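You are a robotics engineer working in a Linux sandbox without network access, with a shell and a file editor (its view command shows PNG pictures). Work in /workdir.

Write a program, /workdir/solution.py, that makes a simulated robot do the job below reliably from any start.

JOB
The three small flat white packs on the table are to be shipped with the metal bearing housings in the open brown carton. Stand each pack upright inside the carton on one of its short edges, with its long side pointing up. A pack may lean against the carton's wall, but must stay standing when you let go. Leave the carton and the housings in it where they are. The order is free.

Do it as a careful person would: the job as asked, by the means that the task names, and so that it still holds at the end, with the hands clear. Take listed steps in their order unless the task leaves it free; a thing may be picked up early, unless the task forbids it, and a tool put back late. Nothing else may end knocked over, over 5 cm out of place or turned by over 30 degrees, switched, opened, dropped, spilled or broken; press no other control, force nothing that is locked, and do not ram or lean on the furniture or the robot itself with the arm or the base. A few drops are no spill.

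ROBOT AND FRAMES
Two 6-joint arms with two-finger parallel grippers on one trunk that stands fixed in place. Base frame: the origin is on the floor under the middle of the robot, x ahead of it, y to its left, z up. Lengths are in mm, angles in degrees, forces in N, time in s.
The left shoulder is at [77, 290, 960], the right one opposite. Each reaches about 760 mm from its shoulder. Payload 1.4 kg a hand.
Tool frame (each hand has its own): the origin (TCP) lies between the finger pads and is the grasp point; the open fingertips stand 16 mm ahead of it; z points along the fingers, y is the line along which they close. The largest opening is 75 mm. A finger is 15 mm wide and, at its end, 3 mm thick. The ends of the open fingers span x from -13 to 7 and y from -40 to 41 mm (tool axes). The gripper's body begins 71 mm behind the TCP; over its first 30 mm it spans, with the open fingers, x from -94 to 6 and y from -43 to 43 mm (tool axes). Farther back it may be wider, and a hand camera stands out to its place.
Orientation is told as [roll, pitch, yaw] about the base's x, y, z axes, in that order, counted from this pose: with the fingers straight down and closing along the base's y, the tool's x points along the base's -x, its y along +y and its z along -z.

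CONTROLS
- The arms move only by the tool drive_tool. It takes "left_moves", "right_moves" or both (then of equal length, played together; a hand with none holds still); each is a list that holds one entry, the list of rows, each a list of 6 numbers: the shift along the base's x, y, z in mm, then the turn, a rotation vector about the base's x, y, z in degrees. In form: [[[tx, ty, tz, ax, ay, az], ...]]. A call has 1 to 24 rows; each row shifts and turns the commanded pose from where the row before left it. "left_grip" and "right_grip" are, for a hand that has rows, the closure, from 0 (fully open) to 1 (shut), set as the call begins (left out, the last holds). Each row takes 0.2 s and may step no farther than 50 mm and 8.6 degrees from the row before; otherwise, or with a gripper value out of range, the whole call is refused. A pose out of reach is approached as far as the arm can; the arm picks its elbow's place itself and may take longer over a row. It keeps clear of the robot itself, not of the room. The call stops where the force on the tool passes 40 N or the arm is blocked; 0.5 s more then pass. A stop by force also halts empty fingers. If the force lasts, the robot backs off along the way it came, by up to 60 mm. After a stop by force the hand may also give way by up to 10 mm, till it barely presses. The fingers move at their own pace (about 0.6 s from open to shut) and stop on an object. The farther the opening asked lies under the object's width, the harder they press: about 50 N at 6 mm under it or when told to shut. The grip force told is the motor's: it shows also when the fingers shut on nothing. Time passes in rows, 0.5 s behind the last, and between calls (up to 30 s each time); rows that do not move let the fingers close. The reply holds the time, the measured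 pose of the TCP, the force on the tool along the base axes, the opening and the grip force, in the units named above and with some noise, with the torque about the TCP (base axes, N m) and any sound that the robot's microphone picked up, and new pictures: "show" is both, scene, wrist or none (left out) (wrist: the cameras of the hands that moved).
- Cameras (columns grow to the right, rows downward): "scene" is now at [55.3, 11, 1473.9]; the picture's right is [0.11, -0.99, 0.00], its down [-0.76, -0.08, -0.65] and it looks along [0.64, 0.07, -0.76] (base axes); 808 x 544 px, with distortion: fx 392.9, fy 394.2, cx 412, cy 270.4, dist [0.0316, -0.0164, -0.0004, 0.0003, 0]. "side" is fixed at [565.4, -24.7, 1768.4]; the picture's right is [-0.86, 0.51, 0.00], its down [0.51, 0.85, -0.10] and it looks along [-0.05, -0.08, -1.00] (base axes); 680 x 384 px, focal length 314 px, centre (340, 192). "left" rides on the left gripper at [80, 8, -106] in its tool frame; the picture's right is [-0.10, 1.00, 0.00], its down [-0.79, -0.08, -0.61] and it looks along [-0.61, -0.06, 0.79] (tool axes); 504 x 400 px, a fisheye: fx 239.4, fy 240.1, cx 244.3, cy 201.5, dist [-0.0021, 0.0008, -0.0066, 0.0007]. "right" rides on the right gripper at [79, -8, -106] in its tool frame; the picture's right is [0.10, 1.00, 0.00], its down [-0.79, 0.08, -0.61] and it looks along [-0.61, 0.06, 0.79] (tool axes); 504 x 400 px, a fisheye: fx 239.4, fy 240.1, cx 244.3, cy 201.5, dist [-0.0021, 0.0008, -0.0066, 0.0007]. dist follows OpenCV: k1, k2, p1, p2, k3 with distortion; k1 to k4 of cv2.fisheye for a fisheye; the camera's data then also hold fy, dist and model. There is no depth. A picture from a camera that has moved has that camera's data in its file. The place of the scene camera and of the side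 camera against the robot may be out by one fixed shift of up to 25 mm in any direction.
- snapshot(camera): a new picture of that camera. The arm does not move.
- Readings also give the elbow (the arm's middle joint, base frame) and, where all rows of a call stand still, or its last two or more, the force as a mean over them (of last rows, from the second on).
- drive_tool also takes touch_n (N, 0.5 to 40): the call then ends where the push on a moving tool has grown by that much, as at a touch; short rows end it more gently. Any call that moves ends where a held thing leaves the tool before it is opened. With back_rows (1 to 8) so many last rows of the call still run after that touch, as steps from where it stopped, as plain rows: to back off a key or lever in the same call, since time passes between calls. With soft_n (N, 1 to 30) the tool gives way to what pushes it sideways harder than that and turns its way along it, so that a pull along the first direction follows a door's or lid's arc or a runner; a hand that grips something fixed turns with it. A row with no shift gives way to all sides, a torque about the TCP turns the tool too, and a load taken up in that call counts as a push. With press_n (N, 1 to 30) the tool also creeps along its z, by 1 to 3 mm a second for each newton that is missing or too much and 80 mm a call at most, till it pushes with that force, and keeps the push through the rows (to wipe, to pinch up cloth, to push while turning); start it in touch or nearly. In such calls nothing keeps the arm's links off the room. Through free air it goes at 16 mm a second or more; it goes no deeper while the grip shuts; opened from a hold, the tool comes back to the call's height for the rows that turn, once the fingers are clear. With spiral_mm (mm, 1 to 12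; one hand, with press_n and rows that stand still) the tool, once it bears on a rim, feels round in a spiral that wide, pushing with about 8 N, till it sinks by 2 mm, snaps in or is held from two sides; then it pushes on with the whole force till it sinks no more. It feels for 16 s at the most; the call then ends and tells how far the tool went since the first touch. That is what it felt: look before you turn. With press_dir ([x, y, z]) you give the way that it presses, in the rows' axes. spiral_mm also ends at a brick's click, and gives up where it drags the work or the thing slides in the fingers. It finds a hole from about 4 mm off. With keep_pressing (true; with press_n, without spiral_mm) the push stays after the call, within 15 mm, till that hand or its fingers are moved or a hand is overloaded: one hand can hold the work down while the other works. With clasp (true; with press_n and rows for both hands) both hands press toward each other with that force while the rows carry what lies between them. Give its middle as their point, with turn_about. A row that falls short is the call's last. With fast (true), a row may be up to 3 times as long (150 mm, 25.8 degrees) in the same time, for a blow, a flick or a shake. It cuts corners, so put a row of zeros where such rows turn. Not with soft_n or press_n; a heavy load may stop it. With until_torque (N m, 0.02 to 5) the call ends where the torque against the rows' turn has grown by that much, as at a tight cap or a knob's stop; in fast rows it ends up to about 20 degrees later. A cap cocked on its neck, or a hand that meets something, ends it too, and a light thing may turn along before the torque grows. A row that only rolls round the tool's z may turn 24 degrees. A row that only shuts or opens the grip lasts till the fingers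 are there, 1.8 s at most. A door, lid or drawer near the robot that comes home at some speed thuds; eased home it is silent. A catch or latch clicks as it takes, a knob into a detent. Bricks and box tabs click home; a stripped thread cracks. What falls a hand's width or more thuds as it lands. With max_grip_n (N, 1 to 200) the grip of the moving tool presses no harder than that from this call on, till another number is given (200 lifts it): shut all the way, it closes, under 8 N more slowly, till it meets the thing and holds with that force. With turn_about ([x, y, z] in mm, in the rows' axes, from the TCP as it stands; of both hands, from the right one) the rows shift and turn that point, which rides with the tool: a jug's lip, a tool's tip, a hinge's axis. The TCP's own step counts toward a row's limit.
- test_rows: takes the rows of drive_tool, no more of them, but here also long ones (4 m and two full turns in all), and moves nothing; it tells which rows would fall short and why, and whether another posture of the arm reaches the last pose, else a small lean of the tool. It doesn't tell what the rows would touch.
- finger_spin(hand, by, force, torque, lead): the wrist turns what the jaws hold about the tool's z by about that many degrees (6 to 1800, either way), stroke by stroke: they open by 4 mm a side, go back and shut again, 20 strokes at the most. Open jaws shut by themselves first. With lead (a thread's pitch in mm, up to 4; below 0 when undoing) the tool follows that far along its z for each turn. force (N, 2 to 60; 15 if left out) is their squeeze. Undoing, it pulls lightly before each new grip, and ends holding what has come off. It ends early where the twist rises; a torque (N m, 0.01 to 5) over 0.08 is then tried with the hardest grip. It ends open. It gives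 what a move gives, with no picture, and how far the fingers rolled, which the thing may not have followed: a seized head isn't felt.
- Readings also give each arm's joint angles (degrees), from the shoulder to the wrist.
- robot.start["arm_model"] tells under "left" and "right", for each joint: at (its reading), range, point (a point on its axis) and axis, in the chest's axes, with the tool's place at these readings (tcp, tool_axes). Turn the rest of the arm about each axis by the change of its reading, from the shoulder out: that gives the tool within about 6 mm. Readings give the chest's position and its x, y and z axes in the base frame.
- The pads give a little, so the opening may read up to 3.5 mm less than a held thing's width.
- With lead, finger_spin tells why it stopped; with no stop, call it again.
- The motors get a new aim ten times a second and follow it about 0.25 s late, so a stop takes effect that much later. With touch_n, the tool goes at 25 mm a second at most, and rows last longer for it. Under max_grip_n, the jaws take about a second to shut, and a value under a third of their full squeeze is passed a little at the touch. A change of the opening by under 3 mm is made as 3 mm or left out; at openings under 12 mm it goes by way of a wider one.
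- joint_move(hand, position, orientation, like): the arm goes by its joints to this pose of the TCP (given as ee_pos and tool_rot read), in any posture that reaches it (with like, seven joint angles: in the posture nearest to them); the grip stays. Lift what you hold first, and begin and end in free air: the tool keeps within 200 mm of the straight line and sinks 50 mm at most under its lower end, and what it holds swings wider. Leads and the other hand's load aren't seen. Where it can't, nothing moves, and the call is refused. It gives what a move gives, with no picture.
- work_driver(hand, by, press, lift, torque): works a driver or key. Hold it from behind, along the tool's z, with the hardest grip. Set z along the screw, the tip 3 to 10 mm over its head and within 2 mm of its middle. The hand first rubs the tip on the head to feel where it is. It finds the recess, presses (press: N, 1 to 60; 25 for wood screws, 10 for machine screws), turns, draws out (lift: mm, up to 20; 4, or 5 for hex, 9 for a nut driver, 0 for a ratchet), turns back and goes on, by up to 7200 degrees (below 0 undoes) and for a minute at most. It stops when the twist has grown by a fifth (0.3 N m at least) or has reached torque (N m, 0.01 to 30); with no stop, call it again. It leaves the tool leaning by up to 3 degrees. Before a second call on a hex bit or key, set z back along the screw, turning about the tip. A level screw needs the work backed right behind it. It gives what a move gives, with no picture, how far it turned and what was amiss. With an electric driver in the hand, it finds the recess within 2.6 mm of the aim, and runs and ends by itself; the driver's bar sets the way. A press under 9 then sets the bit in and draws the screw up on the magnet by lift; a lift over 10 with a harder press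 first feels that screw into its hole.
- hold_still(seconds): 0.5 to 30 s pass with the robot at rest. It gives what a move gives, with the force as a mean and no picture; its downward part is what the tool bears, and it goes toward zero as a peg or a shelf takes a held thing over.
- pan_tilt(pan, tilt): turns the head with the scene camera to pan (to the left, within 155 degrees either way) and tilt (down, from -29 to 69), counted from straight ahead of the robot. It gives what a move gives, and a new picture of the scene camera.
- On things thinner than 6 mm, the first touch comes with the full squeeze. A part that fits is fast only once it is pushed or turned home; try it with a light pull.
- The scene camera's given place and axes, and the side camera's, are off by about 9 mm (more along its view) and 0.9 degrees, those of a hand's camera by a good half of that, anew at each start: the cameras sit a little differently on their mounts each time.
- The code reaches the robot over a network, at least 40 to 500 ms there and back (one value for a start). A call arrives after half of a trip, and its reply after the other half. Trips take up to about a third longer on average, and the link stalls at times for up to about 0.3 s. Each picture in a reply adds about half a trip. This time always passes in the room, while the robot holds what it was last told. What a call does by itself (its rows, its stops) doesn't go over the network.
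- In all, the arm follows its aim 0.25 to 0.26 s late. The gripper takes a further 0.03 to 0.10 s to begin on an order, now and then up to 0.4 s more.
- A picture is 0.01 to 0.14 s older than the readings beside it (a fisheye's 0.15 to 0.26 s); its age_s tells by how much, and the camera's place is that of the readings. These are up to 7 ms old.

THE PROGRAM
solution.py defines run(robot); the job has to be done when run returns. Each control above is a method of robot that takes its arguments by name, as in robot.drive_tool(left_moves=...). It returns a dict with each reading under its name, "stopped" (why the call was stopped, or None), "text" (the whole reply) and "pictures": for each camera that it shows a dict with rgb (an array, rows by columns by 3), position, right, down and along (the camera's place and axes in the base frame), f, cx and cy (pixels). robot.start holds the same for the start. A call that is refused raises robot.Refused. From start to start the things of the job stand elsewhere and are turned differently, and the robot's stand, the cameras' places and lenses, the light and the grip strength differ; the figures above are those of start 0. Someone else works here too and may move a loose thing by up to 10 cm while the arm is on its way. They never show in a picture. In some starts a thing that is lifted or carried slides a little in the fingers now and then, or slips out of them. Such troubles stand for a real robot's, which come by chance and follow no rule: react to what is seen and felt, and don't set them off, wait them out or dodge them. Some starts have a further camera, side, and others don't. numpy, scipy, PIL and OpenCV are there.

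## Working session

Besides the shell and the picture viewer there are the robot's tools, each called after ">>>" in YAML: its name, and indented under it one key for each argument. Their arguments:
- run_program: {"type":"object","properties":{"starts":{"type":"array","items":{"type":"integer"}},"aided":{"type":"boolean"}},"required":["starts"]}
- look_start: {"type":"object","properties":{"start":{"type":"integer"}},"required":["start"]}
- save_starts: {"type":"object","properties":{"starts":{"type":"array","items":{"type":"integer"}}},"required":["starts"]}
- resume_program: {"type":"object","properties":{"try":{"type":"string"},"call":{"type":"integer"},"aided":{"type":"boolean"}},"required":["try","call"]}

Start 0 reads:
time_s: 0.0
left_ee_pos: [308.2, 125.7, 1009.0]
left_tool_rot: [-0.6, 0.0, -0.2]
left_contact_force: [-0.9, 0.7, -0.5]
left_moment: [0.0, 0.01, 0.0]
left_gripper_width: 75.0
left_finger_force: 0.1
left_joint angles: [30.6, 15.1, 0.0, 80.8, 83.8, 89.5, 30.4]
left_elbow: [137.0, 254.8, 1215.0]
right_ee_pos: [338.5, -508.0, 944.8]
right_tool_rot: [-0.9, -0.1, -0.2]
right_contact_force: [-0.5, -0.4, 0.0]
right_moment: [-0.03, 0.01, 0.0]
right_gripper_width: 75.0
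right_finger_force: 0.1
right_joint angles: [-32.5, 24.6, 0.0, 82.5, 72.3, 90.7, -32.3]
right_elbow: [169.1, -370.2, 1200.0]
chest position: [0.1, 0.2, 959.9]
chest axes: [[1.0, -0.0002, 0.0], [0.0002, 1.0, 0.0], [0.0, 0.0, 1.0]]
head pan, tilt: [6.2, 49.6]
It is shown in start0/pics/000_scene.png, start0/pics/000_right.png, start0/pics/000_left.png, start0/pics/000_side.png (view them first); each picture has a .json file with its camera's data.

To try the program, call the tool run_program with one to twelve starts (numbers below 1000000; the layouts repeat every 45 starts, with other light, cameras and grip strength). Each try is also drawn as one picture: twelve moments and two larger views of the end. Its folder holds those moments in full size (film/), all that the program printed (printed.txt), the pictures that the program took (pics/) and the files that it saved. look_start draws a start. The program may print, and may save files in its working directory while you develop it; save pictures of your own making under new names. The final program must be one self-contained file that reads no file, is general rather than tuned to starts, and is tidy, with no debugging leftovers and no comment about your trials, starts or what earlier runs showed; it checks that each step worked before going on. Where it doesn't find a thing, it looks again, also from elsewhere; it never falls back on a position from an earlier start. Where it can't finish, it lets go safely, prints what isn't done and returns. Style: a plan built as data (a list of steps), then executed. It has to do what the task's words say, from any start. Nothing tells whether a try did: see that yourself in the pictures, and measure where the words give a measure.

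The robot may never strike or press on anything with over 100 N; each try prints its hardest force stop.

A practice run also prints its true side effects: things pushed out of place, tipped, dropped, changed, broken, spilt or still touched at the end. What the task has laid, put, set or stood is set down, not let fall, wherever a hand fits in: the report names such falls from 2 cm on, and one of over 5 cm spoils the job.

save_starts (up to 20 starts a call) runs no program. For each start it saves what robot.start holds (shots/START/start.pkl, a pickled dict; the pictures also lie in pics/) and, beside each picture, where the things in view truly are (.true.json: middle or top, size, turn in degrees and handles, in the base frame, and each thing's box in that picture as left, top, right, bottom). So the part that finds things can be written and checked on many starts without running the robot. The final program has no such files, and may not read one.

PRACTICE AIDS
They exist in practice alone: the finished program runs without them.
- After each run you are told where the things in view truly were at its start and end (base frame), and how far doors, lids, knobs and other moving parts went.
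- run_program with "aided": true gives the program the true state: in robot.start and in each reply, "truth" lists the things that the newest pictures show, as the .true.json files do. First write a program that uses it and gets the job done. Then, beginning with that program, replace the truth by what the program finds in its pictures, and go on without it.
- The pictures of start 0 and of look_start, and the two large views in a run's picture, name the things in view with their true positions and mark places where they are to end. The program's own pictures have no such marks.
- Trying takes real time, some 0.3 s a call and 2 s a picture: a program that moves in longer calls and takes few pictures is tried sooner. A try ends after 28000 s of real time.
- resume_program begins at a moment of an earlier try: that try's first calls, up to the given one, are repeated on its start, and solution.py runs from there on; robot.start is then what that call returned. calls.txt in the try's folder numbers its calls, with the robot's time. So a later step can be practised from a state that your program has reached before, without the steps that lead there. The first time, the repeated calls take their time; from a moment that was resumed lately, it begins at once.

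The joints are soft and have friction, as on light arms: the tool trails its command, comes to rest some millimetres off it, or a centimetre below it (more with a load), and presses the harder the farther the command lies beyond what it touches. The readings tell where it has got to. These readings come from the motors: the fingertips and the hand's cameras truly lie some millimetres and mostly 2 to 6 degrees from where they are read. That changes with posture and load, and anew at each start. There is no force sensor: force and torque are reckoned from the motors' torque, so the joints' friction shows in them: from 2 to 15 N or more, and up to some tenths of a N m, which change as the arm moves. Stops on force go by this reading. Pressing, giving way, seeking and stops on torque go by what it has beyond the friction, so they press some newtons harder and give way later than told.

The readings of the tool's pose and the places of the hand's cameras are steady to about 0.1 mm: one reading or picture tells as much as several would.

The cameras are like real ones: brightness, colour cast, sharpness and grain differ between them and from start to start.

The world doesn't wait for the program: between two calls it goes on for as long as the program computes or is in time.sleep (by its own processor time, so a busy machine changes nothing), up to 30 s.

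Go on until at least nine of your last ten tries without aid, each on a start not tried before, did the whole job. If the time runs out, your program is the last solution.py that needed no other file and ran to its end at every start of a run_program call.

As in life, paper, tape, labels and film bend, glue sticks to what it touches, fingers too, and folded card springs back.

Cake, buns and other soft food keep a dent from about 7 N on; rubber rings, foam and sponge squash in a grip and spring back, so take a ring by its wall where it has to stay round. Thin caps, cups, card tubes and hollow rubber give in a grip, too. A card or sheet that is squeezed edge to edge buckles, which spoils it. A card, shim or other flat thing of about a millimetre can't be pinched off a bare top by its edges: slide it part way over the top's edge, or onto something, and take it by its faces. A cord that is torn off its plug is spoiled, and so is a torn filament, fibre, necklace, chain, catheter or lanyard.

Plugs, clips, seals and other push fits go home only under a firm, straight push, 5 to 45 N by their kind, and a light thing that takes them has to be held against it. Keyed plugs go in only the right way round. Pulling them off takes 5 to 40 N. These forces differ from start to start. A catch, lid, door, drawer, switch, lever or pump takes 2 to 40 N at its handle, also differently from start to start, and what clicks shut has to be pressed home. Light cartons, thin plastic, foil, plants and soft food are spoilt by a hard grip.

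```bash
cd /workdir; ls -laR . | head -50; cat start0/pics/*.json; nproc; free -g; python3 -c "import cv2, scipy, numpy; print(cv2.__version__, scipy.__version__, numpy.__version__)"; pip list 2>/dev/null
```

```text
.:
total 16
drwxr-xr-x  4 agent agent 4096 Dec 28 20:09 .
drwxr-xr-x 22 root  root  4096 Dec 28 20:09 ..
drwxr-xr-x  2 agent agent 4096 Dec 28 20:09 pics
drwxr-xr-x  3 agent agent 4096 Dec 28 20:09 start0

./pics:
total 8
drwxr-xr-x 2 agent agent 4096 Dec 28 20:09 .
drwxr-xr-x 4 agent agent 4096 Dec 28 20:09 ..

./start0:
total 12
drwxr-xr-x 3 agent agent 4096 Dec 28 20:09 .
drwxr-xr-x 4 agent agent 4096 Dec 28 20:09 ..
drwxr-xr-x 2 agent agent 4096 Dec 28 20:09 pics

./start0/pics:
total 1572
drwxr-xr-x 2 agent agent   4096 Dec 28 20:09 .
drwxr-xr-x 3 agent agent   4096 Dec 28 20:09 ..
-rw-r--r-- 1 agent agent    273 Jan  1  1970 000_left.json
-rw-r--r-- 1 agent agent 250666 Jan  1  1970 000_left.png
-rw-r--r-- 1 agent agent    274 Jan  1  1970 000_right.json
-rw-r--r-- 1 agent agent 296169 Jan  1  1970 000_right.png
-rw-r--r-- 1 agent agent    273 Jan  1  1970 000_scene.json
-rw-r--r-- 1 agent agent 600595 Jan  1  1970 000_scene.png
-rw-r--r-- 1 agent agent    195 Jan  1  1970 000_side.json
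-rw-r--r-- 1 agent agent 426022 Jan  1  1970 000_side.png
{"position": [228.5, 134.8, 1115.3], "right": [0.1019, 0.9947, -0.011], "down": [0.7856, -0.0737, 0.6142], "along": [0.6102, -0.0712, -0.789], "f": 239.4, "cx": 244.3, "cy": 201.5, "fy": 240.1, "dist": [-0.0021, 0.0008, -0.0066, 0.0007], "model": "fisheye", "age_s": 0.218}{"position": [258.3, -514.6, 1050.7], "right": [-0.0929, 0.9955, -0.0174], "down": [0.7859, 0.084, 0.6126], "along": [0.6113, 0.0433, -0.7902], "f": 239.4, "cx": 244.3, "cy": 201.5, "fy": 240.1, "dist": [-0.0021, 0.0008, -0.0066, 0.0007], "model": "fisheye", "age_s": 0.187}{"position": [55.3, 11.0, 1473.9], "right": [0.1082, -0.9941, 0.0], "down": [-0.7567, -0.0824, -0.6485], "along": [0.6447, 0.0702, -0.7612], "f": 392.9, "cx": 412.0, "cy": 270.4, "fy": 394.2, "dist": [0.0316, -0.0164, -0.0004, 0.0003, 0], "model": "radial", "age_s": 0.106}{"position": [565.4, -24.7, 1768.4], "right": [-0.8575, 0.5144, 0.0], "down": [0.512, 0.8535, -0.0974], "along": [-0.0501, -0.0835, -0.9952], "f": 313.7, "cx": 340.0, "cy": 192.0, "age_s": 0.123}2
               total        used        free      shared  buff/cache   available
Mem:               3           0           3           0           0           3
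Swap:              0           0           0
4.12.0 1.16.1 2.3.5
```

View /workdir/start0/pics/000_scene.png

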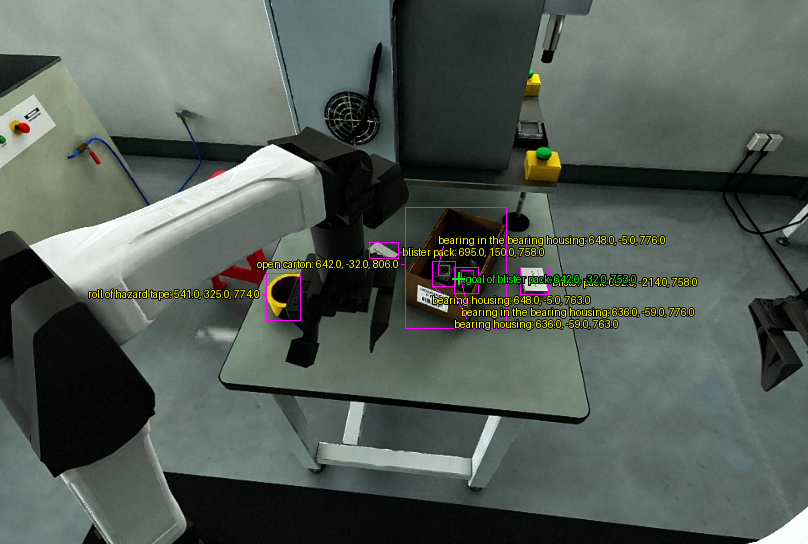

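View /workdir/start0/pics/000_right.png

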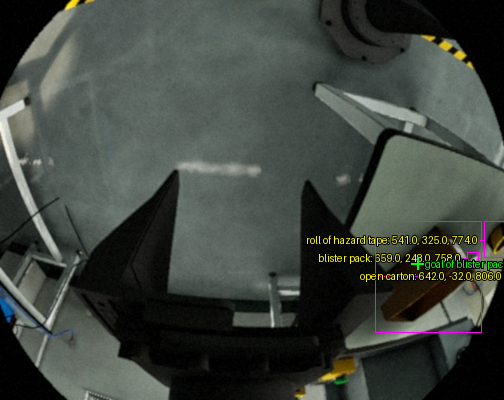

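View /workdir/start0/pics/000_left.png

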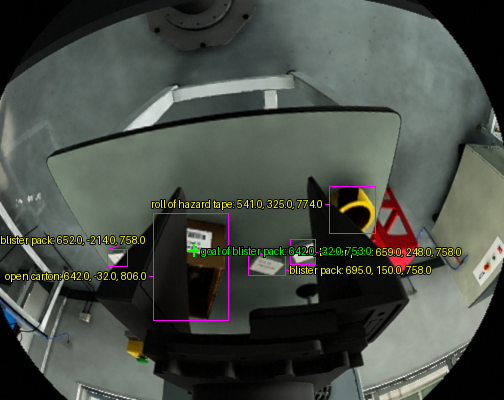

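View /workdir/start0/pics/000_side.png

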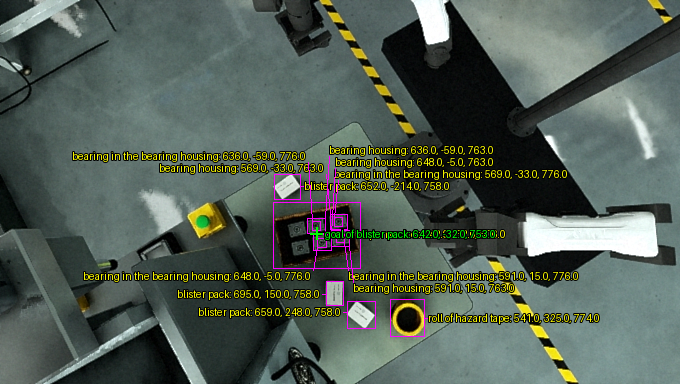

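>>> save_starts:
  starts: [0,1,2,3,4,5,6,7,8,9,10,11,12,13,14,15,16,17,18,19]

```text
shots/0: start.pkl, pics/000_scene.true.json, pics/000_right.true.json, pics/000_left.true.json, pics/000_side.true.json
shots/1: start.pkl, pics/000_scene.true.json, pics/000_right.true.json, pics/000_left.true.json, pics/000_side.true.json
shots/2: start.pkl, pics/000_scene.true.json, pics/000_right.true.json, pics/000_left.true.json, pics/000_side.true.json
shots/3: start.pkl, pics/000_scene.true.json, pics/000_right.true.json, pics/000_left.true.json, pics/000_side.true.json
shots/4: start.pkl, pics/000_scene.true.json, pics/000_right.true.json, pics/000_left.true.json, pics/000_side.true.json
shots/5: start.pkl, pics/000_scene.true.json, pics/000_right.true.json, pics/000_left.true.json, pics/000_side.true.json
shots/6: start.pkl, pics/000_scene.true.json, pics/000_right.true.json, pics/000_left.true.json, pics/000_side.true.json
shots/7: start.pkl, pics/000_scene.true.json, pics/000_right.true.json, pics/000_left.true.json, pics/000_side.true.json
shots/8: start.pkl, pics/000_scene.true.json, pics/000_right.true.json, pics/000_left.true.json, pics/000_side.true.json
shots/9: start.pkl, pics/000_scene.true.json, pics/000_right.true.json, pics/000_left.true.json, pics/000_side.true.json
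shots/10: start.pkl, pics/000_scene.true.json, pics/000_right.true.json, pics/000_left.true.json, pics/000_side.true.json
shots/11: start.pkl, pics/000_scene.true.json, pics/000_right.true.json, pics/000_left.true.json, pics/000_side.true.json
shots/12: start.pkl, pics/000_scene.true.json, pics/000_right.true.json, pics/000_left.true.json, pics/000_side.true.json
shots/13: start.pkl, pics/000_scene.true.json, pics/000_right.true.json, pics/000_left.true.json, pics/000_side.true.json
shots/14: start.pkl, pics/000_scene.true.json, pics/000_right.true.json, pics/000_left.true.json, pics/000_side.true.json
shots/15: start.pkl, pics/000_scene.true.json, pics/000_right.true.json, pics/000_left.true.json, pics/000_side.true.json
shots/16: start.pkl, pics/000_scene.true.json, pics/000_right.true.json, pics/000_left.true.json, pics/000_side.true.json
shots/17: start.pkl, pics/000_scene.true.json, pics/000_right.true.json, pics/000_left.true.json, pics/000_side.true.json
shots/18: start.pkl, pics/000_scene.true.json, pics/000_right.true.json, pics/000_left.true.json, pics/000_side.true.json
shots/19: start.pkl, pics/000_scene.true.json, pics/000_right.true.json, pics/000_left.true.json, pics/000_side.true.json
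```

```bash
cd /workdir; ls shots/0/pics; for c in scene side left right; do cat shots/0/pics/000_$c.true.json; echo; done; python3 -c "
import pickle
d=pickle.load(open('shots/0/start.pkl','rb'))
for k,v in d.items():
    if k=='pictures':
        for c,p in v.items(): print(c,{a:(b if a!='rgb' else b.shape) for a,b in p.items()})
    else: print(k,repr(v))
"
```

```text
000_left.json
000_left.png
000_left.true.json
000_right.json
000_right.png
000_right.true.json
000_scene.json
000_scene.png
000_scene.true.json
000_side.json
000_side.png
000_side.true.json
{"time_s": 0.0, "things": [{"name": "blister pack", "centre": [652.0, -214.0, 758.0], "size": [70.0, 50.0, 16.0], "yaw": 4.0, "tilt": 0, "foot_top_z": [750.0, 766.0], "box": [520, 267, 548, 294]}, {"name": "housing carton", "top": [642.0, -32.0, 753.0], "size": [200.0, 120.0], "yaw": -19.0}, {"name": "blister pack", "centre": [695.0, 150.0, 758.0], "size": [70.0, 50.0, 16.0], "yaw": -123.0, "tilt": 0, "foot_top_z": [750.0, 766.0], "box": [369, 242, 398, 258]}, {"name": "blister pack", "centre": [659.0, 248.0, 758.0], "size": [70.0, 50.0, 16.0], "yaw": -69.0, "tilt": 0, "foot_top_z": [750.0, 766.0]}, {"name": "bearing in the bearing housing", "centre": [591.0, 15.0, 776.0], "moves": "slides", "axis": [0.0, 0.0, -1.0], "now": 0.0, "shut_open": [0.0, 7.0]}, {"name": "roll of hazard tape", "centre": [541.0, 325.0, 774.0], "size": [94.0, 89.0, 48.0], "yaw": -90.0, "tilt": 0, "foot_top_z": [750.0, 798.0], "box": [266, 273, 300, 320]}, {"name": "bearing in the bearing housing", "centre": [569.0, -33.0, 776.0], "moves": "slides", "axis": [0.0, 0.0, -1.0], "now": 0.0, "shut_open": [0.0, 7.0]}, {"name": "bearing housing", "centre": [591.0, 15.0, 763.0], "size": [50.0, 40.0, 20.0], "yaw": -19.0, "tilt": 0, "foot_top_z": [753.0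, 773.0]}, {"name": "bearing housing", "centre": [569.0, -33.0, 763.0], "size": [50.0, 40.0, 20.0], "yaw": -21.0, "tilt": 0, "foot_top_z": [753.0, 773.0]}, {"name": "open carton", "centre": [642.0, -32.0, 806.0], "size": [224.0, 144.0, 112.0], "yaw": -19.0, "tilt": 0, "foot_top_z": [750.0, 862.0], "box": [405, 207, 506, 328]}, {"name": "bearing in the bearing housing", "centre": [648.0, -5.0, 776.0], "moves": "slides", "axis": [0.0, 0.0, -1.0], "now": 0.0, "shut_open": [0.0, 7.0], "box": [438, 265, 449, 275]}, {"name": "bearing housing", "centre": [648.0, -5.0, 763.0], "size": [50.0, 40.0, 20.0], "yaw": -19.0, "tilt": 0, "foot_top_z": [753.0, 773.0], "box": [432, 261, 455, 286]}, {"name": "bearing in the bearing housing", "centre": [636.0, -59.0, 776.0], "moves": "slides", "axis": [0.0, 0.0, -1.0], "now": 0.0, "shut_open": [0.0, 7.0], "box": [461, 270, 473, 281]}, {"name": "bearing housing", "centre": [636.0, -59.0, 763.0], "size": [50.0, 40.0, 20.0], "yaw": -19.0, "tilt": 0, "foot_top_z": [753.0, 773.0], "box": [454, 267, 478, 293]}]}
{"time_s": 0.0, "things": [{"name": "blister pack", "centre": [652.0, -214.0, 758.0], "size": [70.0, 50.0, 16.0], "yaw": 4.0, "tilt": 0, "foot_top_z": [750.0, 766.0], "box": [274, 174, 300, 199]}, {"name": "housing carton", "top": [642.0, -32.0, 753.0], "size": [200.0, 120.0], "yaw": -19.0}, {"name": "blister pack", "centre": [695.0, 150.0, 758.0], "size": [70.0, 50.0, 16.0], "yaw": -123.0, "tilt": 0, "foot_top_z": [750.0, 766.0], "box": [326, 281, 343, 305]}, {"name": "blister pack", "centre": [659.0, 248.0, 758.0], "size": [70.0, 50.0, 16.0], "yaw": -69.0, "tilt": 0, "foot_top_z": [750.0, 766.0], "box": [347, 301, 375, 328]}, {"name": "bearing in the bearing housing", "centre": [591.0, 15.0, 776.0], "moves": "slides", "axis": [0.0, 0.0,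 -1.0], "now": 0.0, "shut_open": [0.0, 7.0], "box": [336, 234, 344, 242]}, {"name": "roll of hazard tape", "centre": [541.0, 325.0, 774.0], "size": [94.0, 89.0, 48.0], "yaw": -90.0, "tilt": 0, "foot_top_z": [750.0, 798.0], "box": [390, 299, 424, 336]}, {"name": "bearing in the bearing housing", "centre": [569.0, -33.0, 776.0], "moves": "slides", "axis": [0.0, 0.0, -1.0], "now": 0.0, "shut_open": [0.0, 7.0], "box": [334, 217, 342, 226]}, {"name": "bearing housing", "centre": [591.0, 15.0, 763.0], "size": [50.0, 40.0, 20.0], "yaw": -19.0, "tilt": 0, "foot_top_z": [753.0, 773.0], "box": [331, 230, 349, 246]}, {"name": "bearing housing", "centre": [569.0, -33.0, 763.0], "size": [50.0, 40.0, 20.0], "yaw": -21.0, "tilt": 0, "foot_top_z": [753.0, 773.0], "box": [330, 214, 347, 229]}, {"name": "open carton", "centre": [642.0, -32.0, 806.0], "size": [224.0, 144.0, 112.0], "yaw": -19.0, "tilt": 0, "foot_top_z": [750.0, 862.0], "box": [273, 202, 360, 268]}, {"name": "bearing in the bearing housing", "centre": [648.0, -5.0, 776.0], "moves": "slides", "axis": [0.0, 0.0, -1.0], "now": 0.0, "shut_open": [0.0, 7.0], "box": [317, 238, 326, 247]}, {"name": "bearing housing", "centre": [648.0, -5.0, 763.0], "size": [50.0, 40.0, 20.0], "yaw": -19.0, "tilt": 0, "foot_top_z": [753.0, 773.0], "box": [313, 234, 331, 250]}, {"name": "bearing in the bearing housing", "centre": [636.0, -59.0, 776.0], "moves": "slides", "axis": [0.0, 0.0, -1.0], "now": 0.0, "shut_open": [0.0, 7.0], "box": [312, 221, 320, 230]}, {"name": "bearing housing", "centre": [636.0, -59.0, 763.0], "size": [50.0, 40.0, 20.0], "yaw": -19.0, "tilt": 0, "foot_top_z": [753.0, 773.0], "box": [307, 218, 325, 233]}]}
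{"time_s": 0.0, "things": [{"name": "blister pack", "centre": [652.0, -214.0, 758.0], "size": [70.0, 50.0, 16.0], "yaw": 4.0, "tilt": 0, "foot_top_z": [750.0, 766.0], "box": [107, 249, 127, 266]}, {"name": "housing carton", "top": [642.0, -32.0, 753.0], "size": [200.0, 120.0], "yaw": -19.0}, {"name": "blister pack", "centre": [695.0, 150.0, 758.0], "size": [70.0, 50.0, 16.0], "yaw": -123.0, "tilt": 0, "foot_top_z": [750.0, 766.0], "box": [248, 254, 285, 275]}, {"name": "blister pack", "centre": [659.0, 248.0, 758.0], "size": [70.0, 50.0, 16.0], "yaw": -69.0, "tilt": 0, "foot_top_z": [750.0, 766.0], "box": [290, 239, 315, 264]}, {"name": "bearing in the bearing housing", "centre": [591.0, 15.0, 776.0], "moves": "slides", "axis": [0.0, 0.0, -1.0], "now": 0.0, "shut_open": [0.0, 7.0]}, {"name": "roll of hazard tape", "centre": [541.0, 325.0, 774.0], "size": [94.0, 89.0, 48.0], "yaw": -90.0, "tilt": 0, "foot_top_z": [750.0, 798.0], "box": [329, 186, 375, 233]}, {"name": "bearing in the bearing housing", "centre": [569.0, -33.0, 776.0], "moves": "slides", "axis": [0.0, 0.0, -1.0], "now": 0.0, "shut_open": [0.0, 7.0]}, {"name": "bearing housing", "centre": [591.0, 15.0, 763.0], "size": [50.0, 40.0, 20.0], "yaw": -19.0, "tilt": 0, "foot_top_z": [753.0, 773.0]}, {"name": "bearing housing", "centre": [569.0, -33.0, 763.0], "size": [50.0, 40.0, 20.0], "yaw": -21.0, "tilt": 0, "foot_top_z": [753.0, 773.0]}, {"name": "open carton", "centre": [642.0, -32.0, 806.0], "size": [224.0, 144.0, 112.0], "yaw": -19.0, "tilt": 0, "foot_top_z": [750.0, 862.0], "box": [153, 213, 228, 320]}, {"name": "bearing in the bearing housing", "centre": [648.0, -5.0, 776.0], "moves": "slides", "axis": [0.0, 0.0, -1.0], "now": 0.0, "shut_open": [0.0, 7.0]}, {"name": "bearing housing", "centre": [648.0, -5.0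, 763.0], "size": [50.0, 40.0, 20.0], "yaw": -19.0, "tilt": 0, "foot_top_z": [753.0, 773.0]}, {"name": "bearing in the bearing housing", "centre": [636.0, -59.0, 776.0], "moves": "slides", "axis": [0.0, 0.0, -1.0], "now": 0.0, "shut_open": [0.0, 7.0]}, {"name": "bearing housing", "centre": [636.0, -59.0, 763.0], "size": [50.0, 40.0, 20.0], "yaw": -19.0, "tilt": 0, "foot_top_z": [753.0, 773.0]}]}
{"time_s": 0.0, "things": [{"name": "blister pack", "centre": [652.0, -214.0, 758.0], "size": [70.0, 50.0, 16.0], "yaw": 4.0, "tilt": 0, "foot_top_z": [750.0, 766.0]}, {"name": "housing carton", "top": [642.0, -32.0, 753.0], "size": [200.0, 120.0], "yaw": -19.0}, {"name": "blister pack", "centre": [695.0, 150.0, 758.0], "size": [70.0, 50.0, 16.0], "yaw": -123.0, "tilt": 0, "foot_top_z": [750.0, 766.0]}, {"name": "blister pack", "centre": [659.0, 248.0, 758.0], "size": [70.0, 50.0, 16.0], "yaw": -69.0, "tilt": 0, "foot_top_z": [750.0, 766.0], "box": [467, 252, 478, 267]}, {"name": "bearing in the bearing housing", "centre": [591.0, 15.0, 776.0], "moves": "slides", "axis": [0.0, 0.0, -1.0], "now": 0.0, "shut_open": [0.0, 7.0]}, {"name": "roll of hazard tape", "centre": [541.0, 325.0, 774.0], "size": [94.0, 89.0, 48.0], "yaw": -90.0, "tilt": 0, "foot_top_z": [750.0, 798.0], "box": [484, 221, 512, 257]}, {"name": "bearing in the bearing housing", "centre": [569.0, -33.0, 776.0], "moves": "slides", "axis": [0.0, 0.0, -1.0], "now": 0.0, "shut_open": [0.0, 7.0]}, {"name": "bearing housing", "centre": [591.0, 15.0, 763.0], "size": [50.0, 40.0, 20.0], "yaw": -19.0, "tilt": 0, "foot_top_z": [753.0, 773.0]}, {"name": "bearing housing", "centre": [569.0, -33.0, 763.0], "size": [50.0, 40.0, 20.0], "yaw": -21.0, "tilt": 0, "foot_top_z": [753.0, 773.0]}, {"name": "open carton", "centre": [642.0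, -32.0, 806.0], "size": [224.0, 144.0, 112.0], "yaw": -19.0, "tilt": 0, "foot_top_z": [750.0, 862.0], "box": [375, 221, 481, 332]}, {"name": "bearing in the bearing housing", "centre": [648.0, -5.0, 776.0], "moves": "slides", "axis": [0.0, 0.0, -1.0], "now": 0.0, "shut_open": [0.0, 7.0]}, {"name": "bearing housing", "centre": [648.0, -5.0, 763.0], "size": [50.0, 40.0, 20.0], "yaw": -19.0, "tilt": 0, "foot_top_z": [753.0, 773.0]}, {"name": "bearing in the bearing housing", "centre": [636.0, -59.0, 776.0], "moves": "slides", "axis": [0.0, 0.0, -1.0], "now": 0.0, "shut_open": [0.0, 7.0]}, {"name": "bearing housing", "centre": [636.0, -59.0, 763.0], "size": [50.0, 40.0, 20.0], "yaw": -19.0, "tilt": 0, "foot_top_z": [753.0, 773.0]}]}
stopped None
text 'time_s: 0.0\nleft_ee_pos: [308.2, 125.7, 1009.0]\nleft_tool_rot: [-0.6, 0.0, -0.2]\nleft_contact_force: [-0.9, 0.7, -0.5]\nleft_moment: [0.0, 0.01, 0.0]\nleft_gripper_width: 75.0\nleft_finger_force: 0.1\nleft_joint angles: [30.6, 15.1, 0.0, 80.8, 83.8, 89.5, 30.4]\nleft_elbow: [137.0, 254.8, 1215.0]\nright_ee_pos: [338.5, -508.0, 944.8]\nright_tool_rot: [-0.9, -0.1, -0.2]\nright_contact_force: [-0.5, -0.4, 0.0]\nright_moment: [-0.03, 0.01, 0.0]\nright_gripper_width: 75.0\nright_finger_force: 0.1\nright_joint angles: [-32.5, 24.6, 0.0, 82.5, 72.3, 90.7, -32.3]\nright_elbow: [169.1, -370.2, 1200.0]\nchest position: [0.1, 0.2, 959.9]\nchest axes: [[1.0, -0.0002, 0.0], [0.0002, 1.0, 0.0], [0.0, 0.0, 1.0]]\nhead pan, tilt: [6.2, 49.6]'
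time_s 0.0
left_ee_pos [308.2, 125.7, 1009.0]
left_tool_rot [-0.6, 0.0, -0.2]
left_contact_force [-0.9, 0.7, -0.5]
left_moment [0.0, 0.01, 0.0]
left_gripper_width 75.0
left_finger_force 0.1
left_joint angles [30.6, 15.1, 0.0, 80.8, 83.8, 89.5, 30.4]
left_elbow [137.0, 254.8, 1215.0]
right_ee_pos [338.5, -508.0, 944.8]
right_tool_rot [-0.9, -0.1, -0.2]
right_contact_force [-0.5, -0.4, 0.0]
right_moment [-0.03, 0.01, 0.0]
right_gripper_width 75.0
right_finger_force 0.1
right_joint angles [-32.5, 24.6, 0.0, 82.5, 72.3, 90.7, -32.3]
right_elbow [169.1, -370.2, 1200.0]
chest position [0.1, 0.2, 959.9]
chest axes [[1.0, -0.0002, 0.0], [0.0002, 1.0, 0.0], [0.0, 0.0, 1.0]]
head pan, tilt [6.2, 49.6]
scene {'position': array([  55.3,   11. , 1473.9]), 'right': array([ 0.1082, -0.9941,  0.    ]), 'down': array([-0.7567, -0.0824, -0.6485]), 'along': array([ 0.6447,  0.0702, -0.7612]), 'f': 392.9, 'cx': 412.0, 'cy': 270.4, 'fy': 394.2, 'dist': array([ 0.0316, -0.0164, -0.0004,  0.0003,  0.    ]), 'model': 'radial', 'age_s': 0.106, 'rgb': (544, 808, 3)}
right {'position': array([ 258.3, -514.6, 1050.7]), 'right': array([-0.0929,  0.9955, -0.0174]), 'down': array([0.7859, 0.084 , 0.6126]), 'along': array([ 0.6113,  0.0433, -0.7902]), 'f': 239.4, 'cx': 244.3, 'cy': 201.5, 'fy': 240.1, 'dist': array([-0.0021,  0.0008, -0.0066,  0.0007]), 'model': 'fisheye', 'age_s': 0.187, 'rgb': (400, 504, 3)}
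left {'position': array([ 228.5,  134.8, 1115.3]), 'right': array([ 0.1019,  0.9947, -0.011 ]), 'down': array([ 0.7856, -0.0737,  0.6142]), 'along': array([ 0.6102, -0.0712, -0.789 ]), 'f': 239.4, 'cx': 244.3, 'cy': 201.5, 'fy': 240.1, 'dist': array([-0.0021,  0.0008, -0.0066,  0.0007]), 'model': 'fisheye', 'age_s': 0.218, 'rgb': (400, 504, 3)}
side {'position': array([ 565.4,  -24.7, 1768.4]), 'right': array([-0.8575,  0.5144,  0.    ]), 'down': array([ 0.512 ,  0.8535, -0.0974]), 'along': array([-0.0501, -0.0835, -0.9952]), 'f': 313.7, 'cx': 340.0, 'cy': 192.0, 'age_s': 0.123, 'rgb': (384, 680, 3)}
arm_model {'left': {'at': [30.62, 15.13, 0.0, 80.78, 83.76, 89.52, 30.43], 'range': [[-148.0, 173.0], [-88.0, 118.0], [0.0, 0.0], [2.0, 175.0], [-88.0, 88.0], [2.0, 178.0], [-118.0, 118.0]], 'point': [[60.0, 300.0, -40.9], [77.2, 289.8, 0.0], [77.2, 289.8, 0.0], [136.5, 254.7, 254.8], [351.6, 127.4, 289.3], [385.9, 107.1, 215.5], [352.0, 126.9, 180.0]], 'axis': [[0.0, 0.0, -1.0], [0.5093, 0.8606, 0.0], [0.0, 0.0, 0.0], [0.5093, 0.8606, 0.0], [0.5093, 0.8606, 0.0], [0.8606, -0.5093, 0.0058], [-0.0007, 0.0102, 0.9999]], 'slides': [False, False, False, False, False, False, False], 'tcp': [308.1, 125.7, 49.0], 'tool_axes': [[-1.0, 0.0033, -0.0007], [0.0033, 0.9999, -0.0102], [0.0007, -0.0102, -0.9999]]}, 'right': {'at': [-32.5, 24.58, 0.0, 82.53, 72.32, 90.73, -32.33], 'range': [[-148.0, 173.0], [-88.0, 118.0], [0.0, 0.0], [2.0, 175.0], [-88.0, 88.0], [2.0, 178.0], [-118.0, 118.0]], 'point': [[60.0, -300.0, -40.9], [76.9, -310.7, 0.0], [76.9, -310.7, 0.0], [169.5, -369.7, 240.1], [381.9, -505.0, 225.3], [415.8, -526.7, 151.7], [382.5, -506.0, 116.0]], 'axis': [[0.0, 0.0, 1.0], [0.5373, 0.8434, 0.0], [0.0, 0.0, 0.0], [0.5373, 0.8434, 0.0], [0.5373, 0.8434, 0.0], [-0.8433, 0.5373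, -0.0099], [0.0016, -0.016, -0.9999]], 'slides': [False, False, False, False, False, False, False], 'tcp': [338.7, -508.0, -15.0], 'tool_axes': [[-1.0, 0.0031, -0.0016], [0.0031, 0.9999, -0.016], [0.0016, -0.016, -0.9999]]}}
```

>>> save_starts:
  starts: [20,21,22,23,24,25,26,27,28,29,30,31,32,33,34,35,36,37,38,39]

```text
shots/20: start.pkl, pics/000_scene.true.json, pics/000_right.true.json, pics/000_left.true.json, pics/000_side.true.json
shots/21: start.pkl, pics/000_scene.true.json, pics/000_right.true.json, pics/000_left.true.json, pics/000_side.true.json
shots/22: start.pkl, pics/000_scene.true.json, pics/000_right.true.json, pics/000_left.true.json, pics/000_side.true.json
shots/23: start.pkl, pics/000_scene.true.json, pics/000_right.true.json, pics/000_left.true.json, pics/000_side.true.json
shots/24: start.pkl, pics/000_scene.true.json, pics/000_right.true.json, pics/000_left.true.json, pics/000_side.true.json
shots/25: start.pkl, pics/000_scene.true.json, pics/000_right.true.json, pics/000_left.true.json, pics/000_side.true.json
shots/26: start.pkl, pics/000_scene.true.json, pics/000_right.true.json, pics/000_left.true.json, pics/000_side.true.json
shots/27: start.pkl, pics/000_scene.true.json, pics/000_right.true.json, pics/000_left.true.json, pics/000_side.true.json
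shots/28: start.pkl, pics/000_scene.true.json, pics/000_right.true.json, pics/000_left.true.json, pics/000_side.true.json
shots/29: start.pkl, pics/000_scene.true.json, pics/000_right.true.json, pics/000_left.true.json, pics/000_side.true.json
shots/30: start.pkl, pics/000_scene.true.json, pics/000_right.true.json, pics/000_left.true.json, pics/000_side.true.json
shots/31: start.pkl, pics/000_scene.true.json, pics/000_right.true.json, pics/000_left.true.json, pics/000_side.true.json
shots/32: start.pkl, pics/000_scene.true.json, pics/000_right.true.json, pics/000_left.true.json, pics/000_side.true.json
shots/33: start.pkl, pics/000_scene.true.json, pics/000_right.true.json, pics/000_left.true.json, pics/000_side.true.json
shots/34: start.pkl, pics/000_scene.true.json, pics/000_right.true.json, pics/000_left.true.json, pics/000_side.true.json
shots/35: start.pkl, pics/000_scene.true.json, pics/000_right.true.json, pics/000_left.true.json, pics/000_side.true.json
shots/36: start.pkl, pics/000_scene.true.json, pics/000_right.true.json, pics/000_left.true.json, pics/000_side.true.json
shots/37: start.pkl, pics/000_scene.true.json, pics/000_right.true.json, pics/000_left.true.json, pics/000_side.true.json
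shots/38: start.pkl, pics/000_scene.true.json, pics/000_right.true.json, pics/000_left.true.json, pics/000_side.true.json
shots/39: start.pkl, pics/000_scene.true.json, pics/000_right.true.json, pics/000_left.true.json, pics/000_side.true.json
```

>>> save_starts:
  starts: [40,41,42,43,44,45,46,47,48,49,90,91]

```text
shots/40: start.pkl, pics/000_scene.true.json, pics/000_right.true.json, pics/000_left.true.json, pics/000_side.true.json
shots/41: start.pkl, pics/000_scene.true.json, pics/000_right.true.json, pics/000_left.true.json, pics/000_side.true.json
shots/42: start.pkl, pics/000_scene.true.json, pics/000_right.true.json, pics/000_left.true.json, pics/000_side.true.json
shots/43: start.pkl, pics/000_scene.true.json, pics/000_right.true.json, pics/000_left.true.json, pics/000_side.true.json
shots/44: start.pkl, pics/000_scene.true.json, pics/000_right.true.json, pics/000_left.true.json, pics/000_side.true.json
shots/45: start.pkl, pics/000_scene.true.json, pics/000_right.true.json, pics/000_left.true.json, pics/000_side.true.json
shots/46: start.pkl, pics/000_scene.true.json, pics/000_right.true.json, pics/000_left.true.json, pics/000_side.true.json
shots/47: start.pkl, pics/000_scene.true.json, pics/000_right.true.json, pics/000_left.true.json, pics/000_side.true.json
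shots/48: start.pkl, pics/000_scene.true.json, pics/000_right.true.json, pics/000_left.true.json, pics/000_side.true.json
shots/49: start.pkl, pics/000_scene.true.json, pics/000_right.true.json, pics/000_left.true.json, pics/000_side.true.json
shots/90: start.pkl, pics/000_scene.true.json, pics/000_right.true.json, pics/000_left.true.json, pics/000_side.true.json
shots/91: start.pkl, pics/000_scene.true.json, pics/000_right.true.json, pics/000_left.true.json, pics/000_side.true.json
```

```bash
cd /workdir; cat > summ.py <<'E'
import pickle,json,glob,os
for s in sorted(int(x) for x in os.listdir('shots')):
    d=pickle.load(open(f'shots/{s}/start.pkl','rb'))
    th={}
    for f in glob.glob(f'shots/{s}/pics/*.true.json'):
        for t in json.load(open(f))['things']:
            th[(t['name'],tuple(t.get('centre',t.get('top'))))]=t
    print('==',s,list(d['pictures']),d['left_ee_pos'],d['right_ee_pos'],d['head pan, tilt'], d['pictures']['scene']['rgb'].shape)
    for (n,c),t in sorted(th.items()):
        if n.startswith('bearing in') : continue
        print('   ',n,[int(v) for v in c],[int(v) for v in t.get('size',[])],t.get('yaw'))
E
python3 summ.py > summ.txt; head -150 summ.txt
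```

```text
== 0 ['scene', 'right', 'left', 'side'] [308.2, 125.7, 1009.0] [338.5, -508.0, 944.8] [6.2, 49.6] (544, 808, 3)
    bearing housing [569, -33, 763] [50, 40, 20] -21.0
    bearing housing [591, 15, 763] [50, 40, 20] -19.0
    bearing housing [636, -59, 763] [50, 40, 20] -19.0
    bearing housing [648, -5, 763] [50, 40, 20] -19.0
    blister pack [652, -214, 758] [70, 50, 16] 4.0
    blister pack [659, 248, 758] [70, 50, 16] -69.0
    blister pack [695, 150, 758] [70, 50, 16] -123.0
    housing carton [642, -32, 753] [200, 120] -19.0
    open carton [642, -32, 806] [224, 144, 112] -19.0
    roll of hazard tape [541, 325, 774] [94, 89, 48] -90.0
== 1 ['scene', 'right', 'left', 'side'] [346.4, 239.6, 945.1] [353.9, -489.2, 945.5] [-8.4, 64.1] (544, 808, 3)
    bearing housing [451, -5, 763] [50, 40, 20] 22.0
    bearing housing [466, -56, 763] [50, 40, 20] 20.0
    bearing housing [506, 17, 763] [50, 40, 20] 22.0
    bearing housing [533, -31, 763] [50, 40, 20] 22.0
    bearing housing [568, 45, 763] [50, 40, 20] 21.0
    blister pack [549, 280, 758] [70, 50, 16] 169.0
    blister pack [596, -176, 758] [70, 50, 16] -68.0
    blister pack [643, 200, 758] [70, 50, 16] -90.0
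    housing carton [520, -7, 753] [200, 120] 22.0
    open carton [520, -7, 806] [224, 144, 112] 22.0
    roll of hazard tape [448, 375, 774] [94, 89, 48] -90.0
== 2 ['scene', 'right', 'left', 'side'] [311.4, 120.4, 999.6] [324.8, -529.8, 946.0] [-2.3, 50.6] (544, 808, 3)
    bearing housing [414, -81, 763] [50, 40, 20] 161.0
    bearing housing [433, -26, 763] [50, 40, 20] 163.0
    bearing housing [479, -99, 763] [50, 40, 20] 162.0
    bearing housing [490, -45, 763] [50, 40, 20] 162.0
    bearing housing [557, -70, 763] [50, 40, 20] 160.0
    blister pack [452, 163, 758] [70, 50, 16] -130.0
    blister pack [508, -241, 758] [70, 50, 16] 80.0
    blister pack [597, 124, 758] [70, 50, 16] 39.0
    housing carton [484, -72, 753] [200, 120] 162.0
    open carton [484, -72, 806] [224, 144, 112] 162.0
    roll of hazard tape [448, 325, 774] [94, 89, 48] -90.0
== 3 ['scene', 'right', 'left', 'side'] [287.8, 167.9, 1007.6] [324.7, -69.7, 944.7] [21.1, 67.2] (544, 808, 3)
    bearing housing [455, 1, 763] [50, 40, 20] -18.0
    bearing housing [474, 49, 763] [50, 40, 20] -16.0
    bearing housing [523, -21, 763] [50, 40, 20] -16.0
    bearing housing [532, 33, 763] [50, 40, 20] -15.0
    bearing housing [581, -38, 763] [50, 40, 20] -14.0
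    blister pack [337, -198, 758] [70, 50, 16] -23.0
    blister pack [466, 299, 758] [70, 50, 16] -62.0
    blister pack [566, 240, 758] [70, 50, 16] -100.0
    housing carton [528, 6, 753] [200, 120] -16.0
    open carton [528, 6, 806] [224, 144, 112] -16.0
== 4 ['scene', 'right', 'left', 'side'] [291.9, 161.0, 1018.2] [283.5, -433.9, 1014.4] [-14.9, 55.1] (544, 808, 3)
    bearing housing [316, -16, 763] [50, 40, 20] -100.0
    bearing housing [329, 43, 763] [50, 40, 20] -101.0
    bearing housing [345, 113, 763] [50, 40, 20] -103.0
    bearing housing [384, 39, 763] [50, 40, 20] -101.0
    bearing housing [395, 98, 763] [50, 40, 20] -101.0
    blister pack [393, -197, 758] [70, 50, 16] -58.0
    blister pack [469, 251, 758] [70, 50, 16] -157.0
    blister pack [586, 157, 758] [70, 50, 16] -131.0
    housing carton [356, 41, 753] [200, 120] -101.0
    open carton [356, 41, 806] [224, 144, 112] -101.0
== 5 ['scene', 'right', 'left', 'side'] [331.9, 211.3, 987.9] [288.7, -424.1, 978.7] [-8.6, 62.4] (544, 808, 3)
    bearing housing [395, 57, 763] [50, 40, 20] 118.0
    bearing housing [431, 0, 763] [50, 40, 20] 119.0
    bearing housing [447, 85, 763] [50, 40, 20] 120.0
    bearing housing [475, 31, 763] [50, 40, 20] 119.0
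    blister pack [437, 231, 758] [70, 50, 16] 89.0
    blister pack [505, -201, 758] [70, 50, 16] -140.0
    blister pack [583, 312, 758] [70, 50, 16] 73.0
    housing carton [453, 16, 753] [200, 120] 119.0
    open carton [453, 16, 806] [224, 144, 112] 119.0
    roll of hazard tape [444, 375, 774] [94, 89, 48] -90.0
== 6 ['scene', 'right', 'left', 'side'] [293.3, 157.8, 995.4] [360.2, -480.8, 945.1] [-3.5, 57.9] (544, 808, 3)
    bearing housing [609, 87, 763] [50, 40, 20] 91.0
    bearing housing [615, 19, 763] [50, 40, 20] 92.0
    bearing housing [617, -40, 763] [50, 40, 20] 92.0
    bearing housing [668, 88, 763] [50, 40, 20] 93.0
    blister pack [473, -140, 758] [70, 50, 16] 63.0
    blister pack [510, 219, 758] [70, 50, 16] 3.0
    blister pack [659, 265, 758] [70, 50, 16] -154.0
    housing carton [642, 24, 753] [200, 120] 92.0
    open carton [642, 24, 806] [224, 144, 112] 92.0
    roll of hazard tape [478, 375, 774] [94, 89, 48] -90.0
== 7 ['scene', 'right', 'left', 'side'] [331.4, 214.9, 944.4] [281.0, -439.9, 963.7] [4.9, 63.1] (544, 808, 3)
    bearing housing [550, 31, 763] [50, 40, 20] -25.0
    bearing housing [575, 77, 763] [50, 40, 20] -23.0
    bearing housing [615, 2, 763] [50, 40, 20] -23.0
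    bearing housing [630, 55, 763] [50, 40, 20] -22.0
    bearing housing [694, 32, 763] [50, 40, 20] -24.0
    blister pack [535, 241, 758] [70, 50, 16] 37.0
    blister pack [600, -212, 758] [70, 50, 16] -3.0
    blister pack [650, 217, 758] [70, 50, 16] 38.0
    housing carton [623, 28, 753] [200, 120] -23.0
    open carton [623, 28, 806] [224, 144, 112] -23.0
    roll of hazard tape [492, 375, 774] [94, 89, 48] -90.0
== 8 ['scene', 'right', 'left', 'side'] [288.5, 170.7, 1014.7] [356.6, -169.9, 944.9] [8.7, 62.2] (544, 808, 3)
    bearing housing [393, -32, 763] [50, 40, 20] -20.0
    bearing housing [414, 16, 763] [50, 40, 20] -18.0
    bearing housing [460, -57, 763] [50, 40, 20] -18.0
    bearing housing [471, -3, 763] [50, 40, 20] -18.0
    bearing housing [517, -77, 763] [50, 40, 20] -17.0
    blister pack [473, -223, 758] [70, 50, 16] -61.0
    blister pack [481, 139, 758] [70, 50, 16] 178.0
    blister pack [643, 218, 758] [70, 50, 16] 25.0
    housing carton [466, -30, 753] [200, 120] -18.0
    open carton [466, -30, 806] [224, 144, 112] -18.0
== 9 ['scene', 'right', 'left', 'side'] [393.3, 274.8, 944.2] [283.5, -434.1, 967.2] [3.1, 62.9] (544, 808, 3)
    bearing housing [457, 78, 763] [50, 40, 20] 100.0
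    bearing housing [474, 13, 763] [50, 40, 20] 102.0
    bearing housing [486, -46, 763] [50, 40, 20] 101.0
    bearing housing [515, 89, 763] [50, 40, 20] 103.0
    bearing housing [526, 30, 763] [50, 40, 20] 101.0
    blister pack [434, -185, 758] [70, 50, 16] -161.0
    blister pack [492, 270, 758] [70, 50, 16] -177.0
    blister pack [646, 175, 758] [70, 50, 16] -66.0
    housing carton [500, 22, 753] [200, 120] 101.0
    open carton [500, 22, 806] [224, 144, 112] 101.0
    roll of hazard tape [484, 375, 774] [94, 89, 48] -90.0
== 10 ['scene', 'right', 'left', 'side'] [344.2, 191.9, 973.2] [350.1, -499.3, 945.3] [16.6, 63.3] (544, 808, 3)
    bearing housing [510, -33, 763] [50, 40, 20] 32.0
    bearing housing [533, -80, 763] [50, 40, 20] 30.0
    bearing housing [561, -2, 763] [50, 40, 20] 32.0
    bearing housing [595, -45, 763] [50, 40, 20] 32.0
    bearing housing [616, 37, 763] [50, 40, 20] 31.0
    blister pack [494, 226, 758] [70, 50, 16] -19.0
    blister pack [515, -207, 758] [70, 50, 16] -128.0
    blister pack [599, 211, 758] [70, 50, 16] 168.0
    housing carton [578, -23, 753] [200, 120] 32.0
    open carton [578, -23, 806] [224, 144, 112] 32.0
    roll of hazard tape [431, 375, 774] [94, 89, 48] -90.0
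== 11 ['scene', 'right', 'left', 'side'] [284.5, 174.0, 1021.2] [271.0, -448.6, 974.0] [-18.6, 54.4] (544, 808, 3)
    bearing housing [499, -17, 763] [50, 40, 20] 20.0
    bearing housing [512, -68, 763] [50, 40, 20] 18.0
    bearing housing [555, 3, 763] [50, 40, 20] 20.0
    bearing housing [618, 29, 763] [50, 40, 20] 19.0
    blister pack [578, 175, 758] [70, 50, 16] 30.0
    blister pack [636, -196, 758] [70, 50, 16] 88.0
    blister pack [760, 200, 758] [70, 50, 16] -90.0
    housing carton [568, -21, 753] [200, 120] 20.0
    open carton [568, -21, 806] [224, 144, 112] 20.0
    roll of hazard tape [565, 375, 774] [94, 89, 48] -90.0
== 12 ['scene', 'right', 'left', 'side'] [326.2, 223.5, 944.6] [362.0, -477.7, 946.4] [19.4, 57.3] (544, 808, 3)
    bearing housing [416, 30, 763] [50, 40, 20] 28.0
    bearing housing [437, -19, 763] [50, 40, 20] 26.0
    bearing housing [469, 58, 763] [50, 40, 20] 29.0
    bearing housing [500, 14, 763] [50, 40, 20] 28.0
    bearing housing [526, 94, 763] [50, 40, 20] 27.0
    blister pack [467, 210, 758] [70, 50, 16] -155.0
    blister pack [626, -180, 758] [70, 50, 16] -102.0
    blister pack [652, 314, 758] [70, 50, 16] -132.0
    housing carton [485, 36, 753] [200, 120] 28.0
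    open carton [485, 36, 806] [224, 144, 112] 28.0
    roll of hazard tape [450, 375, 774] [94, 89, 48] -90.0
== 13 ['scene', 'right', 'left', 'side'] [318.0, 229.3, 945.5] [360.9, -472.3, 944.6] [16.7, 57.2] (544, 808, 3)
```

```bash
cd /workdir; cat > summ2.py <<'E'
import pickle,json,glob,os,numpy as np
for s in sorted(int(x) for x in os.listdir('shots')):
    d=pickle.load(open(f'shots/{s}/start.pkl','rb'))
    th={}
    for f in glob.glob(f'shots/{s}/pics/*.true.json'):
        for t in json.load(open(f))['things']:
            th[(t['name'],tuple(t.get('centre',t.get('top'))))]=t
    T=list(th.values())
    c=[t for t in T if t['name']=='open carton'][0]
    y=np.radians(c['yaw']);R=np.array([[np.cos(y),np.sin(y)],[-np.sin(y),np.cos(y)]])
    hs=sorted([tuple(int(v) for v in np.round(R@(np.array(t['centre'][:2])-c['centre'][:2]))) for t in T if t['name']=='bearing housing'])
    ps=[(int(t['centre'][0]),int(t['centre'][1]),int(t['yaw'])) for t in T if t['name']=='blister pack']
    oth=[(t['name'][:8],int(t['centre'][0]),int(t['centre'][1])) for t in T if t['name'] not in('blister pack','bearing housing','open carton','housing carton','bearing in the bearing housing')]
    print(s,len(d['pictures']),[int(v) for v in c['centre']],int(c['yaw']),'P',ps,oth,{tuple(t['size']) for t in T if t['name'] in('blister pack','open carton')}-{(70,50,16),(224,144,112)} or '');
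    if s<10:print('      H',hs)
E
python3 summ2.py
```

```text
0 4 [642, -32, 806] -19 P [(652, -214, 4), (695, 150, -123), (659, 248, -69)] [('roll of ', 541, 325)] 
      H [(-69, -25), (-64, 28), (-3, 27), (3, -27)]
1 4 [520, -7, 806] 22 P [(596, -176, -68), (643, 200, -90), (549, 280, 169)] [('roll of ', 448, 375)] 
      H [(-68, -25), (-63, 28), (-4, 27), (3, -27), (64, 30)]
2 4 [484, -72, 806] 162 P [(508, -241, 80), (597, 124, 39), (452, 163, -130)] [('roll of ', 448, 325)] 
      H [(-69, -24), (-4, 27), (3, -28), (63, -28), (64, 30)]
3 4 [528, 6, 806] -16 P [(337, -198, -23), (566, 240, -100), (466, 299, -62)] [] 
      H [(-69, -25), (-64, 26), (-4, 27), (3, -27), (63, -28)]
4 4 [356, 41, 806] -101 P [(393, -197, -58), (586, 157, -131), (469, 251, -157)] [] 
      H [(-69, -25), (-63, 27), (-3, 28), (3, -27), (64, -28)]
5 4 [453, 16, 806] 119 P [(505, -201, -140), (583, 312, 73), (437, 231, 89)] [('roll of ', 444, 375)] 
      H [(-3, 27), (2, -27), (63, -28), (64, 31)]
6 4 [642, 24, 806] 92 P [(473, -140, 63), (659, 265, -154), (510, 219, 3)] [('roll of ', 478, 375)] 
      H [(-63, 27), (-4, 27), (63, -28), (64, 31)]
7 4 [623, 28, 806] -23 P [(600, -212, -3), (650, 217, 38), (535, 241, 37)] [('roll of ', 492, 375)] 
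      H [(-68, -26), (-63, 26), (-4, 28), (3, -27), (64, 31)]
8 4 [466, -30, 806] -18 P [(473, -223, -61), (643, 218, 25), (481, 139, 178)] [] 
      H [(-69, -24), (-64, 28), (-4, 27), (3, -28), (63, -29)]
9 4 [500, 22, 806] 101 P [(434, -185, -161), (646, 175, -66), (492, 270, -177)] [('roll of ', 484, 375)] 
      H [(-64, 27), (-4, 27), (3, -27), (63, -28), (63, 32)]
10 4 [578, -23, 806] 32 P [(515, -207, -128), (599, 211, 168), (494, 226, -19)] [('roll of ', 431, 375)] 
11 4 [568, -21, 806] 20 P [(636, -196, 88), (760, 200, -90), (578, 175, 30)] [('roll of ', 565, 375)] 
12 4 [485, 36, 806] 28 P [(626, -180, -102), (652, 314, -132), (467, 210, -155)] [('roll of ', 450, 375)] 
13 4 [625, 22, 806] -89 P [(413, -135, -59), (687, 193, 20), (535, 326, 98)] [('roll of ', 460, 425)] 
14 4 [500, -53, 806] -45 P [(619, -251, -18), (636, 150, -90), (458, 138, -108)] [('roll of ', 441, 325)] 
15 4 [551, 105, 806] -44 P [(418, -121, -109), (591, 368, -138), (467, 364, -91)] [('roll of ', 405, 473)] Traceback (most recent call last):
  File "/workdir/summ2.py", line 9, in <module>
    c=[t for t in T if t['name']=='open carton'][0]
      ~~~~~~~~~~~~~~~~~~~~~~~~~~~~~~~~~~~~~~~~~~^^^
IndexError: list index out of range
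```

```bash
cd /workdir; cat > mont.py <<'E'
import sys,cv2,numpy as np
def mont(files,out,cols=3,scale=1.0,labels=None):
    ims=[cv2.imread(f) if isinstance(f,str) else f for f in files]
    ims=[cv2.resize(i,None,fx=scale,fy=scale,interpolation=cv2.INTER_AREA if scale<1 else cv2.INTER_CUBIC) for i in ims]
    h=max(i.shape[0] for i in ims);w=max(i.shape[1] for i in ims)
    rows=(len(ims)+cols-1)//cols
    M=np.zeros((rows*h,cols*w,3),np.uint8)
    for k,i in enumerate(ims):
        if labels: cv2.putText(i,str(labels[k]),(5,18),0,0.6,(0,255,255),2)
        M[k//cols*h:k//cols*h+i.shape[0],k%cols*w:k%cols*w+i.shape[1]]=i
    cv2.imwrite(out,M)
if __name__=='__main__':
    mont(sys.argv[4:],sys.argv[1],int(sys.argv[2]),float(sys.argv[3]),[f[-22:] for f in sys.argv[4:]])
E
mkdir -p v; python3 mont.py v/a.png 3 0.8 shots/{0,1,2,3,4,5,6,7,8}/pics/000_scene.png
```

```text
(no output)
```

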